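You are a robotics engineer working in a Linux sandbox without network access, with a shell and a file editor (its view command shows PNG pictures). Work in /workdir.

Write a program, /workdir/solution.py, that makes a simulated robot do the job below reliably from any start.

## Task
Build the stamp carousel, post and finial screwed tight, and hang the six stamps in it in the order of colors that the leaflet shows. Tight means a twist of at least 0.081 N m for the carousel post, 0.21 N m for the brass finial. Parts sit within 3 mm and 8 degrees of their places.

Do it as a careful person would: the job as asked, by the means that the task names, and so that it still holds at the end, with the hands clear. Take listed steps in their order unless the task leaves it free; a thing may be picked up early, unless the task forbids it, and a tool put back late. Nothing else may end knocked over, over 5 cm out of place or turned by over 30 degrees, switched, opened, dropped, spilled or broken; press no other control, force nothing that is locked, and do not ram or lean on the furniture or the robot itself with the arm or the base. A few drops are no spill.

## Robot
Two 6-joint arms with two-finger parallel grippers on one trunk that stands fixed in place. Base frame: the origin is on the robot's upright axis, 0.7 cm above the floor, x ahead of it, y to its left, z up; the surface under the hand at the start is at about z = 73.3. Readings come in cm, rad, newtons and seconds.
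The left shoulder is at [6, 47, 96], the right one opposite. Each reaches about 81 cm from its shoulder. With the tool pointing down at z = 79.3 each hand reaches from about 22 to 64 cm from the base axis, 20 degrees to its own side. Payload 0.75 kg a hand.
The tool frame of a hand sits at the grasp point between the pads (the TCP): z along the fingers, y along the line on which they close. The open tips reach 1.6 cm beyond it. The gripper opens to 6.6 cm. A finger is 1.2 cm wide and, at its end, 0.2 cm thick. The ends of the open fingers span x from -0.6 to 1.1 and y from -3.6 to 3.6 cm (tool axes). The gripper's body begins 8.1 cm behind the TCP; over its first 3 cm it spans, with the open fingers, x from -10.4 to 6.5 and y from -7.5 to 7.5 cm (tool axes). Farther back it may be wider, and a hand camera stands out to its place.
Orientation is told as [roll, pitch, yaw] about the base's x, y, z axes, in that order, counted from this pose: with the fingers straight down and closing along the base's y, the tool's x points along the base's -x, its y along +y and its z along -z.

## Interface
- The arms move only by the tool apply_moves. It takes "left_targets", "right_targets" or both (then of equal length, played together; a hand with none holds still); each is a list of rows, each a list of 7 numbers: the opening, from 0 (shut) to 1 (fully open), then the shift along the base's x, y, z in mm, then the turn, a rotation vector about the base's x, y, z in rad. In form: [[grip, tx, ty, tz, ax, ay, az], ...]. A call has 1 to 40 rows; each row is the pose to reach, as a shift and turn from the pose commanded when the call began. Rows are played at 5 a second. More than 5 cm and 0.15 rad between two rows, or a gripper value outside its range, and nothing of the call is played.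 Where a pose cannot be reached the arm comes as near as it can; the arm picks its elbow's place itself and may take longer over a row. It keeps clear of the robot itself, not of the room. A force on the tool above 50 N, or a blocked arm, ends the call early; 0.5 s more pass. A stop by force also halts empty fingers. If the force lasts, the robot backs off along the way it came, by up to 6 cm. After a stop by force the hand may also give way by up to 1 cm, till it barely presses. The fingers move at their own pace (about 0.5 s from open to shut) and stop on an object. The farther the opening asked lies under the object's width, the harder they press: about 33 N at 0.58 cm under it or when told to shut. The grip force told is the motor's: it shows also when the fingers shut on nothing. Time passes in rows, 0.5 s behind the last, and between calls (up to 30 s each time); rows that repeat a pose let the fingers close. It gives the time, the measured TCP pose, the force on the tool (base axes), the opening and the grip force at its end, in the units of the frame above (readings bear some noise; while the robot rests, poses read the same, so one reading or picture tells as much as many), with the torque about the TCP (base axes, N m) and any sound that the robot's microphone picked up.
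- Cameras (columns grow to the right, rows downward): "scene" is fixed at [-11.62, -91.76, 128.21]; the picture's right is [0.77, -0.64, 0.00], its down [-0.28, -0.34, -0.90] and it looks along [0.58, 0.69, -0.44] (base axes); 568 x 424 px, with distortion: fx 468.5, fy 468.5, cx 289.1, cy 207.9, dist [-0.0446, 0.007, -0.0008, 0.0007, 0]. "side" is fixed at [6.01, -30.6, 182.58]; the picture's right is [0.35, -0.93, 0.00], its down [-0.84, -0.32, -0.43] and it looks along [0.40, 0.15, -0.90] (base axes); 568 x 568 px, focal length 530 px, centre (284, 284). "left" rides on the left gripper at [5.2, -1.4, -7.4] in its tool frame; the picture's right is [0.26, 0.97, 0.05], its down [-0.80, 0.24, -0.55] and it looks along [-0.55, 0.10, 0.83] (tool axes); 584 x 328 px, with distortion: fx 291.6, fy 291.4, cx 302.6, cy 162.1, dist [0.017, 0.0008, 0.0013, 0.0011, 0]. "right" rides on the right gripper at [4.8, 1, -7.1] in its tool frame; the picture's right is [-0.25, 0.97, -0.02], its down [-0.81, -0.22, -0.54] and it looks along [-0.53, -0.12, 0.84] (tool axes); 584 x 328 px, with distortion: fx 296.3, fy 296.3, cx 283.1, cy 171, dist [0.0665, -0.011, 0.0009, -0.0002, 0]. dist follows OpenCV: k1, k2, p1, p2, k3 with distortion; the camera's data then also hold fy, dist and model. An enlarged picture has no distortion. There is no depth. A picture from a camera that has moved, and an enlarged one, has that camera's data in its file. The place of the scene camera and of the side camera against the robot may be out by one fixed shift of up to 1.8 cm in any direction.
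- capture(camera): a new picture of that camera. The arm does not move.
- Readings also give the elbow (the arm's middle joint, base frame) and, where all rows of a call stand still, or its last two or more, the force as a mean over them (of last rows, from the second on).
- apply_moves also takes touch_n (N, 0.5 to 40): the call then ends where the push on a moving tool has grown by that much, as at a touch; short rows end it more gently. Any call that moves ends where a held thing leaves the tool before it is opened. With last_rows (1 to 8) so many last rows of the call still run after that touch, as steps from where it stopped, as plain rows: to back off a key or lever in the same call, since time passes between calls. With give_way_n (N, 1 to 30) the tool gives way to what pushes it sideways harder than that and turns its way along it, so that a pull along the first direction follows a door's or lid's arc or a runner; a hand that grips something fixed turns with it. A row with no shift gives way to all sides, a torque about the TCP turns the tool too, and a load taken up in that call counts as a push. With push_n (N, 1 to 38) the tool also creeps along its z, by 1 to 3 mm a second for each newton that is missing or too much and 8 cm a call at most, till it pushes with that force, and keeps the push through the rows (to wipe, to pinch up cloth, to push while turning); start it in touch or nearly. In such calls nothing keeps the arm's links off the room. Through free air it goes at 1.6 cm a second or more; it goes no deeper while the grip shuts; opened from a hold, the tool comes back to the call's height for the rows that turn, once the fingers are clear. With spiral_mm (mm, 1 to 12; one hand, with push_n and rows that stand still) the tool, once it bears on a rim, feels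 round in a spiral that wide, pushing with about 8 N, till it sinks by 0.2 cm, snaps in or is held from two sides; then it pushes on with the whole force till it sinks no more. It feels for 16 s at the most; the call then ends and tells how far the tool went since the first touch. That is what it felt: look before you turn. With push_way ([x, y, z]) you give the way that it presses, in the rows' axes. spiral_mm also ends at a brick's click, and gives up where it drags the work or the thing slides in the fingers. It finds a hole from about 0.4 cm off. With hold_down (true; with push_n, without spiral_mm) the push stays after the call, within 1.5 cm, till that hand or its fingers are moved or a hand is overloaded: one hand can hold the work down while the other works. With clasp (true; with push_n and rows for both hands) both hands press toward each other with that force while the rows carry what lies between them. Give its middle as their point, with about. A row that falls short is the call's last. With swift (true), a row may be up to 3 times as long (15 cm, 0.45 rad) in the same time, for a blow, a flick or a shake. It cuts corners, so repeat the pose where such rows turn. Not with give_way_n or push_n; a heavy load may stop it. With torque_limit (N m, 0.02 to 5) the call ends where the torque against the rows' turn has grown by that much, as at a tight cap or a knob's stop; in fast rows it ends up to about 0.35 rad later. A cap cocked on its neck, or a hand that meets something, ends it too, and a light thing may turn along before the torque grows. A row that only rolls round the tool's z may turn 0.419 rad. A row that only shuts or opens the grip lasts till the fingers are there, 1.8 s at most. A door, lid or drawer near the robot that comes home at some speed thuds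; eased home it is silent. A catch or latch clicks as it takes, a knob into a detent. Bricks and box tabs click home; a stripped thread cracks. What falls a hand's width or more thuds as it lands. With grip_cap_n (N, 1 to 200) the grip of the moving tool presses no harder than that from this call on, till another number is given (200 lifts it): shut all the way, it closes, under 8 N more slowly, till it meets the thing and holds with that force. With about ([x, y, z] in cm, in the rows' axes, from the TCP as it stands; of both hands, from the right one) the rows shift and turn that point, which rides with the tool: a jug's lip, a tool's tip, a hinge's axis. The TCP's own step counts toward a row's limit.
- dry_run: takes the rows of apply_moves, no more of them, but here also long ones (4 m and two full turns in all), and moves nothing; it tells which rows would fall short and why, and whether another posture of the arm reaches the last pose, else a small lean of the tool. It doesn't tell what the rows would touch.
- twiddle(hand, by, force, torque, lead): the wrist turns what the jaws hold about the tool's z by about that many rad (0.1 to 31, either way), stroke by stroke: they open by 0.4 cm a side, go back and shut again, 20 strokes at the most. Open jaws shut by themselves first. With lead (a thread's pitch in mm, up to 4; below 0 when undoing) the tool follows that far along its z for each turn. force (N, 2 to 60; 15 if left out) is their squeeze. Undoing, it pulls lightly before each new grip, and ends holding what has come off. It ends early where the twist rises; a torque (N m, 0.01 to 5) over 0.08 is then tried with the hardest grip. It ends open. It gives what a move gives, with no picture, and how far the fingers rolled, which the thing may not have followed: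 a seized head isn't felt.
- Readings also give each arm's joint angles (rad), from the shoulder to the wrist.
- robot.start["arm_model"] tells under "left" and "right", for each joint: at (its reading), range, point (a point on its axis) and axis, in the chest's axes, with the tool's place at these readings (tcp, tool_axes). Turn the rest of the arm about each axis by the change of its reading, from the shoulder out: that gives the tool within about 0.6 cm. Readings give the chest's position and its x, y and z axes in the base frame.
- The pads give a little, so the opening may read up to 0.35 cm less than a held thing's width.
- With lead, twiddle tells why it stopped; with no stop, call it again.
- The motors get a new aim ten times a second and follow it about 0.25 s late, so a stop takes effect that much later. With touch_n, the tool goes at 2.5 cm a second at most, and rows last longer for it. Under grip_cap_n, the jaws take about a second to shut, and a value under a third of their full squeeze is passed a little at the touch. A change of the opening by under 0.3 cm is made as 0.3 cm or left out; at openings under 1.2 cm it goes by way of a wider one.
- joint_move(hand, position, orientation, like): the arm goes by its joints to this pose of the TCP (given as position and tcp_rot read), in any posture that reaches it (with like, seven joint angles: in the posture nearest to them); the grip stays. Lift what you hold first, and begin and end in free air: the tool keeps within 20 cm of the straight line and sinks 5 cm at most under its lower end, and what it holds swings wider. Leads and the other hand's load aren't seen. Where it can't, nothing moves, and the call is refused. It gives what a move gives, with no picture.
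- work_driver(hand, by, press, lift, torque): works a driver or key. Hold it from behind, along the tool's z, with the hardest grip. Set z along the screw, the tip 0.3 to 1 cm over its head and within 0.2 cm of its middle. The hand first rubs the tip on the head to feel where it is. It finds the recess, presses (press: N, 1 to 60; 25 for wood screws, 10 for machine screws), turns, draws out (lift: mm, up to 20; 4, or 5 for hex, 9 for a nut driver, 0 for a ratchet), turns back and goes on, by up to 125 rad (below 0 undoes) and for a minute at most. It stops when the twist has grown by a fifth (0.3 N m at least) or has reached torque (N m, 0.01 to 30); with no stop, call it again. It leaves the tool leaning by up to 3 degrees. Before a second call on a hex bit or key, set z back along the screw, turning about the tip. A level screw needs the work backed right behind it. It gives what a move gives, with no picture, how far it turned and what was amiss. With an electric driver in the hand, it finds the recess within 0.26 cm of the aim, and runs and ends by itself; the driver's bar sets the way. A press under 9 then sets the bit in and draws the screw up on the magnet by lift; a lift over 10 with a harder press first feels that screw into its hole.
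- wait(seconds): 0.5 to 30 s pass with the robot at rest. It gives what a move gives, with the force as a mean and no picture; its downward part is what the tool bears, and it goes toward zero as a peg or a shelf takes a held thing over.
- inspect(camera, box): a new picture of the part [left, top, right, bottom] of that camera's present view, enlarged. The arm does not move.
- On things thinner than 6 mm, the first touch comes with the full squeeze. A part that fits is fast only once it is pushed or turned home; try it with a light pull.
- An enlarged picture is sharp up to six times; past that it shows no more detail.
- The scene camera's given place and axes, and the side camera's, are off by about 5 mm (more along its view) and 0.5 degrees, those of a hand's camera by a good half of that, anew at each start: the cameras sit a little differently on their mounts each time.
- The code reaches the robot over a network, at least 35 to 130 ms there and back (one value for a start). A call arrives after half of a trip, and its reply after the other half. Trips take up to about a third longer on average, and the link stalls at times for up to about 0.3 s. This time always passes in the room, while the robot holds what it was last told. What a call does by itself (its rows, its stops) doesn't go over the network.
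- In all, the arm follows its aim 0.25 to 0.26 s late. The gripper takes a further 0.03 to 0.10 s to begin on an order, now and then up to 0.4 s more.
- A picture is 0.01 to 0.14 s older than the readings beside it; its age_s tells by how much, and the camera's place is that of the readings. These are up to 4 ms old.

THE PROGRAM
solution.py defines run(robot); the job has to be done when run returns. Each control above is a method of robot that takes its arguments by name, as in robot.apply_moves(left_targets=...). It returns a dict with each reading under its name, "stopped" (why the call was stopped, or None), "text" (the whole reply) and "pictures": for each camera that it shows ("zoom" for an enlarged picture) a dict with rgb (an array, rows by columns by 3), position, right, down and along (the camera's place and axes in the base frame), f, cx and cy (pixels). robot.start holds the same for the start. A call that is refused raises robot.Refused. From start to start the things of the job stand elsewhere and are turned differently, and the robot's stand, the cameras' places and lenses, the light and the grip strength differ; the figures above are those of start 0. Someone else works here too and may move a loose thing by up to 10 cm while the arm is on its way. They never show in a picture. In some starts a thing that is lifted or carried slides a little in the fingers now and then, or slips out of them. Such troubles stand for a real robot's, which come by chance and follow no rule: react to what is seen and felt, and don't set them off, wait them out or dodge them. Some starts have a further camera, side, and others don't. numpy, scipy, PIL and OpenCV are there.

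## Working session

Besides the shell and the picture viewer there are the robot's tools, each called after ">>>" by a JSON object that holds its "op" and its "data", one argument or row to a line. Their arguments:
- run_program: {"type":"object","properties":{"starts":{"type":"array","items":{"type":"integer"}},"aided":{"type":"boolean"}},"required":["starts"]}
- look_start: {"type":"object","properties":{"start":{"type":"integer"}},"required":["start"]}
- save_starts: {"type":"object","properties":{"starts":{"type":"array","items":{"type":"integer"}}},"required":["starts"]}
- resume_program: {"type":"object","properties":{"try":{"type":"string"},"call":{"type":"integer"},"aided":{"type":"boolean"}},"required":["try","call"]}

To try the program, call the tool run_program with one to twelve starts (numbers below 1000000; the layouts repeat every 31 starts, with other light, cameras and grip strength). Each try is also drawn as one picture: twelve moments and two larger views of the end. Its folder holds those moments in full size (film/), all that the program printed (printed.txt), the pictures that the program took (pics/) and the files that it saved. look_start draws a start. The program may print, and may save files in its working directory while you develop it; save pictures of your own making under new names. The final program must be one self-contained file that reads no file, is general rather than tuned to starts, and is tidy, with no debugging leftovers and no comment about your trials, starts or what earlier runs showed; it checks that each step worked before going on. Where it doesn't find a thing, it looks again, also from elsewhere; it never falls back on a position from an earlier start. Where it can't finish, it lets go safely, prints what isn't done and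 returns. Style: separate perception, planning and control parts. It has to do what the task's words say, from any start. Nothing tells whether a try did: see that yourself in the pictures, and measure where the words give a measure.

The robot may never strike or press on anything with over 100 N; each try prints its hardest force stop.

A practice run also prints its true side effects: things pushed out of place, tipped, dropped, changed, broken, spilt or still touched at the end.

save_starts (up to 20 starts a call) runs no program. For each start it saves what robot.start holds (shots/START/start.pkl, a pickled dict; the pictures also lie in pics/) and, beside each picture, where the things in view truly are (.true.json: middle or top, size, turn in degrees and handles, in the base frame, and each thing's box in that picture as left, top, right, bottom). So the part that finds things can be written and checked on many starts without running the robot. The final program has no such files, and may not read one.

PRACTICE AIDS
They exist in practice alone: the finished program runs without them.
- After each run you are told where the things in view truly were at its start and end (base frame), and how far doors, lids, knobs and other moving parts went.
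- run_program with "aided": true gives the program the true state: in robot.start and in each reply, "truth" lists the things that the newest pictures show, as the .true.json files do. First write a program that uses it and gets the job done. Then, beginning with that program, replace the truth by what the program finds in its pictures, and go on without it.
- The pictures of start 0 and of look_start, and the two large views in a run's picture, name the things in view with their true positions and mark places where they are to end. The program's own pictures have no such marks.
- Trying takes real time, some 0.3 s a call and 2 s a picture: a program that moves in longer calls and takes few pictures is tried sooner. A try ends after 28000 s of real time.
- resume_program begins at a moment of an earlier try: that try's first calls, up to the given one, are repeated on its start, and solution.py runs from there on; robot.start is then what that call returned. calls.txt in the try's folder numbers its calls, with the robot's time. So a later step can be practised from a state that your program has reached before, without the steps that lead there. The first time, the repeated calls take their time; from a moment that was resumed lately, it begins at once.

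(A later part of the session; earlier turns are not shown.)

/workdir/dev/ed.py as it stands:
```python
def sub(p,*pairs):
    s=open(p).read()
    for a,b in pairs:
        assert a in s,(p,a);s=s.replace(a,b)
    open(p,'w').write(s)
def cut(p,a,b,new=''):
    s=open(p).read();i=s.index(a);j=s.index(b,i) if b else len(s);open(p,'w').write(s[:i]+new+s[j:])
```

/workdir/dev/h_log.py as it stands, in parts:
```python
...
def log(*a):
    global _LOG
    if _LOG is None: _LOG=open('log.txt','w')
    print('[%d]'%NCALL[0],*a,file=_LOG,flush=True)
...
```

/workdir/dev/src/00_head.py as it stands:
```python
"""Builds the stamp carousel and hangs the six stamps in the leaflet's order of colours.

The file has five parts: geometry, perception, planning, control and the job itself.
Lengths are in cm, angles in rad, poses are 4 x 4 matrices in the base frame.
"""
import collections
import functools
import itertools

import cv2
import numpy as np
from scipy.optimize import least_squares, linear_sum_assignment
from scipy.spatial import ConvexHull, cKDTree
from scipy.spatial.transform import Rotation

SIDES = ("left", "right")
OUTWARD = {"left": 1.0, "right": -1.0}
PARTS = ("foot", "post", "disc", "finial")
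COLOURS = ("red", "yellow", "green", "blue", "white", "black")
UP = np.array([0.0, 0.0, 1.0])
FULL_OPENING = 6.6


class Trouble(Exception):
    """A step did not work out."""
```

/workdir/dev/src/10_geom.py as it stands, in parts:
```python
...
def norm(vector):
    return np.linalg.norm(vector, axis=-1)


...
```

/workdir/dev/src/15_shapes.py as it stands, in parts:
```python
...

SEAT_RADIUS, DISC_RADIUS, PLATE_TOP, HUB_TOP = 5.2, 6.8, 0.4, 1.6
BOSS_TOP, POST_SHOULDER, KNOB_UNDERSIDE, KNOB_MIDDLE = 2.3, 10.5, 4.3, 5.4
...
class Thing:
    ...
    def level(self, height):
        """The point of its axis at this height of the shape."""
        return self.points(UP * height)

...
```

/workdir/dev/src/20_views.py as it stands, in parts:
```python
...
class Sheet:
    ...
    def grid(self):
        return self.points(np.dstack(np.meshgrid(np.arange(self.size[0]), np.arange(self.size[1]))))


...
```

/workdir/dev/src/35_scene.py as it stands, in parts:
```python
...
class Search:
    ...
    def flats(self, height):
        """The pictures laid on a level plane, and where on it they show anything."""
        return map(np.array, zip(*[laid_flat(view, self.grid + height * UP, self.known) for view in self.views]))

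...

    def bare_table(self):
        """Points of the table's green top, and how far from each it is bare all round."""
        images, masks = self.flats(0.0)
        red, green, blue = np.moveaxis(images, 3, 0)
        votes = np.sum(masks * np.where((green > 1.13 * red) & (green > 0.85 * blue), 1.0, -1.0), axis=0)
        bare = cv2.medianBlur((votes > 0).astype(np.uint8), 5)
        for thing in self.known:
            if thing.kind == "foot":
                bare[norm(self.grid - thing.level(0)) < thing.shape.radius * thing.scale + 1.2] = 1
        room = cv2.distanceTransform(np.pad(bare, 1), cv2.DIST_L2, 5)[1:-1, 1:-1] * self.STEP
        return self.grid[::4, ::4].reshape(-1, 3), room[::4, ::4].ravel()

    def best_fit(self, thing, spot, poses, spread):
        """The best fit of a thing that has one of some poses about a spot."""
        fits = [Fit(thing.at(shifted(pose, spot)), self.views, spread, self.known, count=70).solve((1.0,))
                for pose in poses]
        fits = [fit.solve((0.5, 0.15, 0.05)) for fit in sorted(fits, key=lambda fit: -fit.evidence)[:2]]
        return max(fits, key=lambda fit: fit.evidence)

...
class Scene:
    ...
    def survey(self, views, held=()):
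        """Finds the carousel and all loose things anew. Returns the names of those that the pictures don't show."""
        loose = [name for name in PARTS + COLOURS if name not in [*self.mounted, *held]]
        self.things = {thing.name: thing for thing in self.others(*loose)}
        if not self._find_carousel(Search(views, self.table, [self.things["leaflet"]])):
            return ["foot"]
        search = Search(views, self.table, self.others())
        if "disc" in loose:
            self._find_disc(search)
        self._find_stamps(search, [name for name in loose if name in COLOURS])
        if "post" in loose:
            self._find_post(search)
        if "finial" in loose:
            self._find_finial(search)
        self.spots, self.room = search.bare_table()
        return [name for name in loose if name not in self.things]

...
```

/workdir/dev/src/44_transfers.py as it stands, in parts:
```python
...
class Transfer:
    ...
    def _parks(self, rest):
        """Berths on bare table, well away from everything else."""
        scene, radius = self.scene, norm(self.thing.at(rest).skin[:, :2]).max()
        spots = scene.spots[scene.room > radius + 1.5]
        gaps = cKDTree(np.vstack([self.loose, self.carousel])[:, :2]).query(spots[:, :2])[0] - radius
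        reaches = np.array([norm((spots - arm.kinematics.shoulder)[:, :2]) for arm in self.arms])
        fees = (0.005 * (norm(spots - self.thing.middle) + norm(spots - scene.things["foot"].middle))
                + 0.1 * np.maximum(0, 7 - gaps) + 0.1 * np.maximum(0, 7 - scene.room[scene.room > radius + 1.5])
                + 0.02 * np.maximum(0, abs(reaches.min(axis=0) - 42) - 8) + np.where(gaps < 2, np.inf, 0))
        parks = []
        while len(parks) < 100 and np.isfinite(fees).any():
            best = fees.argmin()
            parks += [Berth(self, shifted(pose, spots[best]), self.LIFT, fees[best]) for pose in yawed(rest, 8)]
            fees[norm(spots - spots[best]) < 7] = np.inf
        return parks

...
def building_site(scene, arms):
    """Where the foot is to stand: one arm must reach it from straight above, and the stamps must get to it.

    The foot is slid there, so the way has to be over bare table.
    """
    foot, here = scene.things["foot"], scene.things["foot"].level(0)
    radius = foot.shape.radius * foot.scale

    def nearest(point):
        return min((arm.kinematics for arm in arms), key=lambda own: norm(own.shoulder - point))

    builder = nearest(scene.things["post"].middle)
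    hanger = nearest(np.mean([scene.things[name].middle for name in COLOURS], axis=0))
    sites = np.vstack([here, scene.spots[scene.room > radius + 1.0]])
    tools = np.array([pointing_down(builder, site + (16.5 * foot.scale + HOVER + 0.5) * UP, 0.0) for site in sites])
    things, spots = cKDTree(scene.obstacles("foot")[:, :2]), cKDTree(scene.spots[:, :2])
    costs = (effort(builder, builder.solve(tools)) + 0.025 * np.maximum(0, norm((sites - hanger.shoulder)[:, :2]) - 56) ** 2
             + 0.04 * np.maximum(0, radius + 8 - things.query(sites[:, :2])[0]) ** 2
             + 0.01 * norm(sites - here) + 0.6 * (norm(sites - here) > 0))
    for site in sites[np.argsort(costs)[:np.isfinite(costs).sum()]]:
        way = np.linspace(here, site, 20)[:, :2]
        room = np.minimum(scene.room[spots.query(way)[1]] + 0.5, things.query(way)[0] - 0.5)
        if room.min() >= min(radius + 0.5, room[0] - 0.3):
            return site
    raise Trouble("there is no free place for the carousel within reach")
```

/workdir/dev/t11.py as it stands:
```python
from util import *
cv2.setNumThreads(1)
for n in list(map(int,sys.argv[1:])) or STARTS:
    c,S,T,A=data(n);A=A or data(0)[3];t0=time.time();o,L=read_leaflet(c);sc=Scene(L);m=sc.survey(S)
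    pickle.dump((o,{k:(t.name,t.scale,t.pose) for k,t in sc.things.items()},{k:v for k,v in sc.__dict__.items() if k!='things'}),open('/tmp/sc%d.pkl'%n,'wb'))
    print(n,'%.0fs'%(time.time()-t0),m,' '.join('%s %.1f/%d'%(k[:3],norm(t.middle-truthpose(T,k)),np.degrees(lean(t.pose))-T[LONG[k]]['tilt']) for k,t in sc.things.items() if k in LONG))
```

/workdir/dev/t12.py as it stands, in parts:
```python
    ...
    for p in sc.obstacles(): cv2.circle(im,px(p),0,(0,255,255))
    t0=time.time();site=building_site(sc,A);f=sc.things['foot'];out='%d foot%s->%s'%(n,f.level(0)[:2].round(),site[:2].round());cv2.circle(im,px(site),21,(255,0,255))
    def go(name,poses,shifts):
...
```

View /workdir/view/a.png

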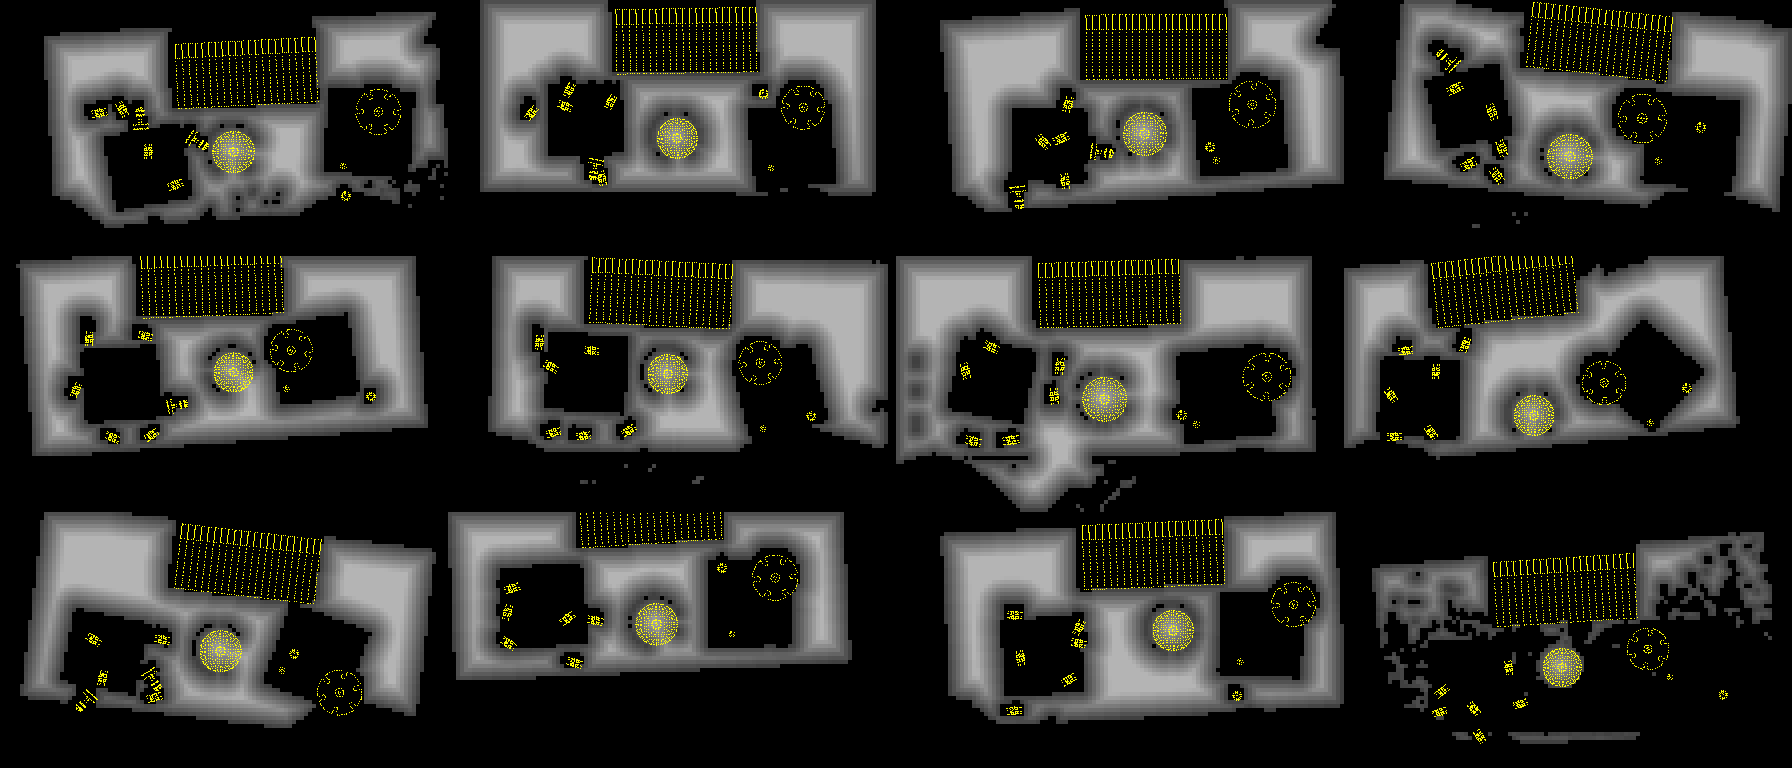

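```bash
cd /workdir/dev; export OMP_NUM_THREADS=1 OPENBLAS_NUM_THREADS=1; python3 - <<'E'
from ed import *
cut('src/35_scene.py','    def bare_table','    def best_fit','''    def flat_ground(self, foot):
        """Points of the green table and of the wooden boards, and how far all round each the ground is flat."""
        images, masks = self.flats(0.0)
        logs = np.log(np.array([cv2.GaussianBlur(image, (0, 0), 1.0) for image in images]) + 5)
        greenness, warmth = logs[..., 1] - logs[..., 0], logs[..., 0] - logs[..., 2]
        away = self.grid - foot.level(0)
        mostly_table = (abs(away[..., 0] - 14) < 22) & (abs(away[..., 1]) < 48)
        for camera in {id(view.errors) for view in self.views}:
            own = np.array([id(view.errors) == camera for view in self.views])
            if np.any(masks[own] & mostly_table):
                greenness[own] -= np.percentile(greenness[own][masks[own] & mostly_table], 75)
                warmth[own] -= np.percentile(warmth[own][masks[own] & mostly_table], 25)
        unseen = distance_transform_edt(~masks.any(axis=0), return_indices=True)
        spots, rooms = self.grid.copy(), np.zeros(self.grid.shape[:2])
        for height, looks in ((0.0, (abs(greenness) < 0.11) & (abs(warmth) < 0.16)), (BOARD_THICKNESS, warmth > 0.33)):
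            ground = (np.sum(masks * np.where(looks, 1.0, -0.9), axis=0) > 0)[tuple(unseen[1])] & (unseen[0] < 10)
            ground[norm(away) < foot.shape.radius * foot.scale + 1.5] = height == 0
            ground = np.pad(cv2.medianBlur(ground.astype(np.uint8), 5), 1)
            room = cv2.distanceTransform(ground, cv2.DIST_L2, 5)[1:-1, 1:-1] * self.STEP
            spots[room > rooms, 2] = self.table + height
            rooms = np.maximum(rooms, room)
        return spots[::4, ::4].reshape(-1, 3), rooms[::4, ::4].ravel()

''')
sub('src/35_scene.py',("search.bare_table()",'search.flat_ground(self.things["foot"])'))
sub('src/15_shapes.py',("SEAT_RADIUS, DISC_RADIUS, PLATE_TOP","BOARD_THICKNESS = 0.6\nSEAT_RADIUS, DISC_RADIUS, PLATE_TOP"))
sub('src/00_head.py',("from scipy.optimize","from scipy.ndimage import distance_transform_edt\nfrom scipy.optimize"))
sub('src/44_transfers.py',("    sites = np.vstack([here, scene.spots[scene.room > radius + 1.0]])","    bare = scene.room * (scene.spots[:, 2] < scene.table + BOARD_THICKNESS / 2)\n    sites = np.vstack([here, scene.spots[bare > radius + 1.0]])"),("scene.room[spots.query(way)[1]]","bare[spots.query(way)[1]]"),("Berths on bare table","Berths on flat ground"))
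sub('t12.py',("site=building_site(sc,A);","site=bs(sc,A);"),("for n in list","def bs(sc,A):\n    try: return building_site(sc,A)\n    except Trouble: print('NOSITE');return sc.things['foot'].level(0)\nfor n in list"))
E
(python3 t11.py 0 2 5 9 11 13 & python3 t11.py 14 18 21 23 26 29; wait) >/dev/null; python3 t12.py
```

```text
0 foot[ 41. -11.]->[28. -8.] | foo r0:0.7 | pos r0:0.5 | dis r0:0.5 | fin r0:1.2 | gre l34:2.2 | yel l90:6.1 l45:7.2 l34:2.8 | red r79:6.1 r45:3.4 | bla l11:1.1 | whi l11:0.8 | blu l22:1.4 2s
2 foot[45. -9.]->[36. -3.] | foo r11:0.8 | pos r0:0.6 | dis r11:0.6 | fin r22:4.4 r0:0.7 | gre l22:2.0 | yel FAIL | red l22:2.4 | bla l11:1.0 | whi l11:1.0 | blu l22:1.8 1s
5 foot[ 47. -15.]->[ 34. -13.] | foo r0:0.6 | pos r0:0.4 | dis r0:0.5 | fin r0:0.5 | gre r34:2.8 | yel r22:1.1 | red l45:2.7 | bla l124:7.3 l45:2.5 | whi l22:1.1 | blu l90:5.5 l56:7.6 l34:2.8 2s
9 foot[40. -8.]->[35. -4.] | foo r11:0.7 | pos r0:0.5 | dis r11:0.6 | fin r0:0.6 | gre l34:3.7 | yel l34:2.6 | whi l22:1.5 | bla l11:1.0 | red FAIL | blu l22:1.9 1s
11 foot[ 52. -11.]->[38. -7.] | foo r11:0.9 | pos r0:0.5 | dis r11:0.7 | fin r0:0.6 | gre l34:4.1 | yel r34:2.2 | red l34:4.8 | bla l22:1.4 | whi l11:1.4 | blu l112:6.3 l45:3.4 1s
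13 foot[51. -7.]->[35. -8.] | foo r22:1.1 | pos r0:0.5 | dis r11:0.5 | fin r0:0.6 | gre l45:3.6 | yel l11:6.4 r34:2.4 | red l45:3.7 | bla l22:1.6 | whi l11:1.2 | blu l22:1.4 1s
14 foot[44. -3.]->[35. -3.] | foo r11:0.9 | pos r0:0.5 | dis r11:0.6 | fin r0:0.7 | gre l34:2.0 | yel l34:4.1 | red l22:2.0 | bla l11:0.9 | whi l11:0.8 | blu l11:1.0 1s
18 foot[39.  2.]->[36. -3.] | foo l11:1.0 | pos r0:0.6 | dis r11:0.6 | fin r0:0.8 | gre l34:1.5 | yel l34:3.1 | whi l34:2.9 | bla l22:1.7 | red l11:1.0 | blu l11:1.2 1s
21 foot[45. -7.]->[32. -4.] | foo r11:0.8 | pos r0:0.5 | dis r11:0.7 | fin r0:0.5 | gre l22:1.5 | yel r22:2.2 | red l90:8.1 l56:7.2 l22:2.0 | bla l11:1.1 | whi l79:7.7 l0:0.9 | blu l11:0.9 2s
23 foot[53. -3.]->[46. -9.] | foo r22:1.5 | pos r0:0.8 | dis r22:1.0 | fin r34:6.9 r0:1.5 | gre l11:5.8 r34:2.5 | yel l11:5.9 r34:2.5 | red l56:4.7 | bla l34:1.6 | whi l22:1.7 | blu l34:2.8 1s
26 foot[ 51. -24.]->[32. -7.] | foo r11:0.7 | pos r0:0.5 | dis r11:0.7 | fin r0:0.9 | gre l34:2.4 | yel l34:2.9 | red l22:2.0 | bla l22:1.9 | whi l11:1.0 | blu l22:1.6 1s
29 foot[40. -6.]->[23. -8.] | foo r0:0.7 | pos r0:0.4 | dis r0:0.4 | fin r0:0.8 | gre r11:1.1 | yel r45:3.4 | whi l34:1.5 | bla l11:1.3 | red l0:0.9 | blu l22:1.4 1s
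```

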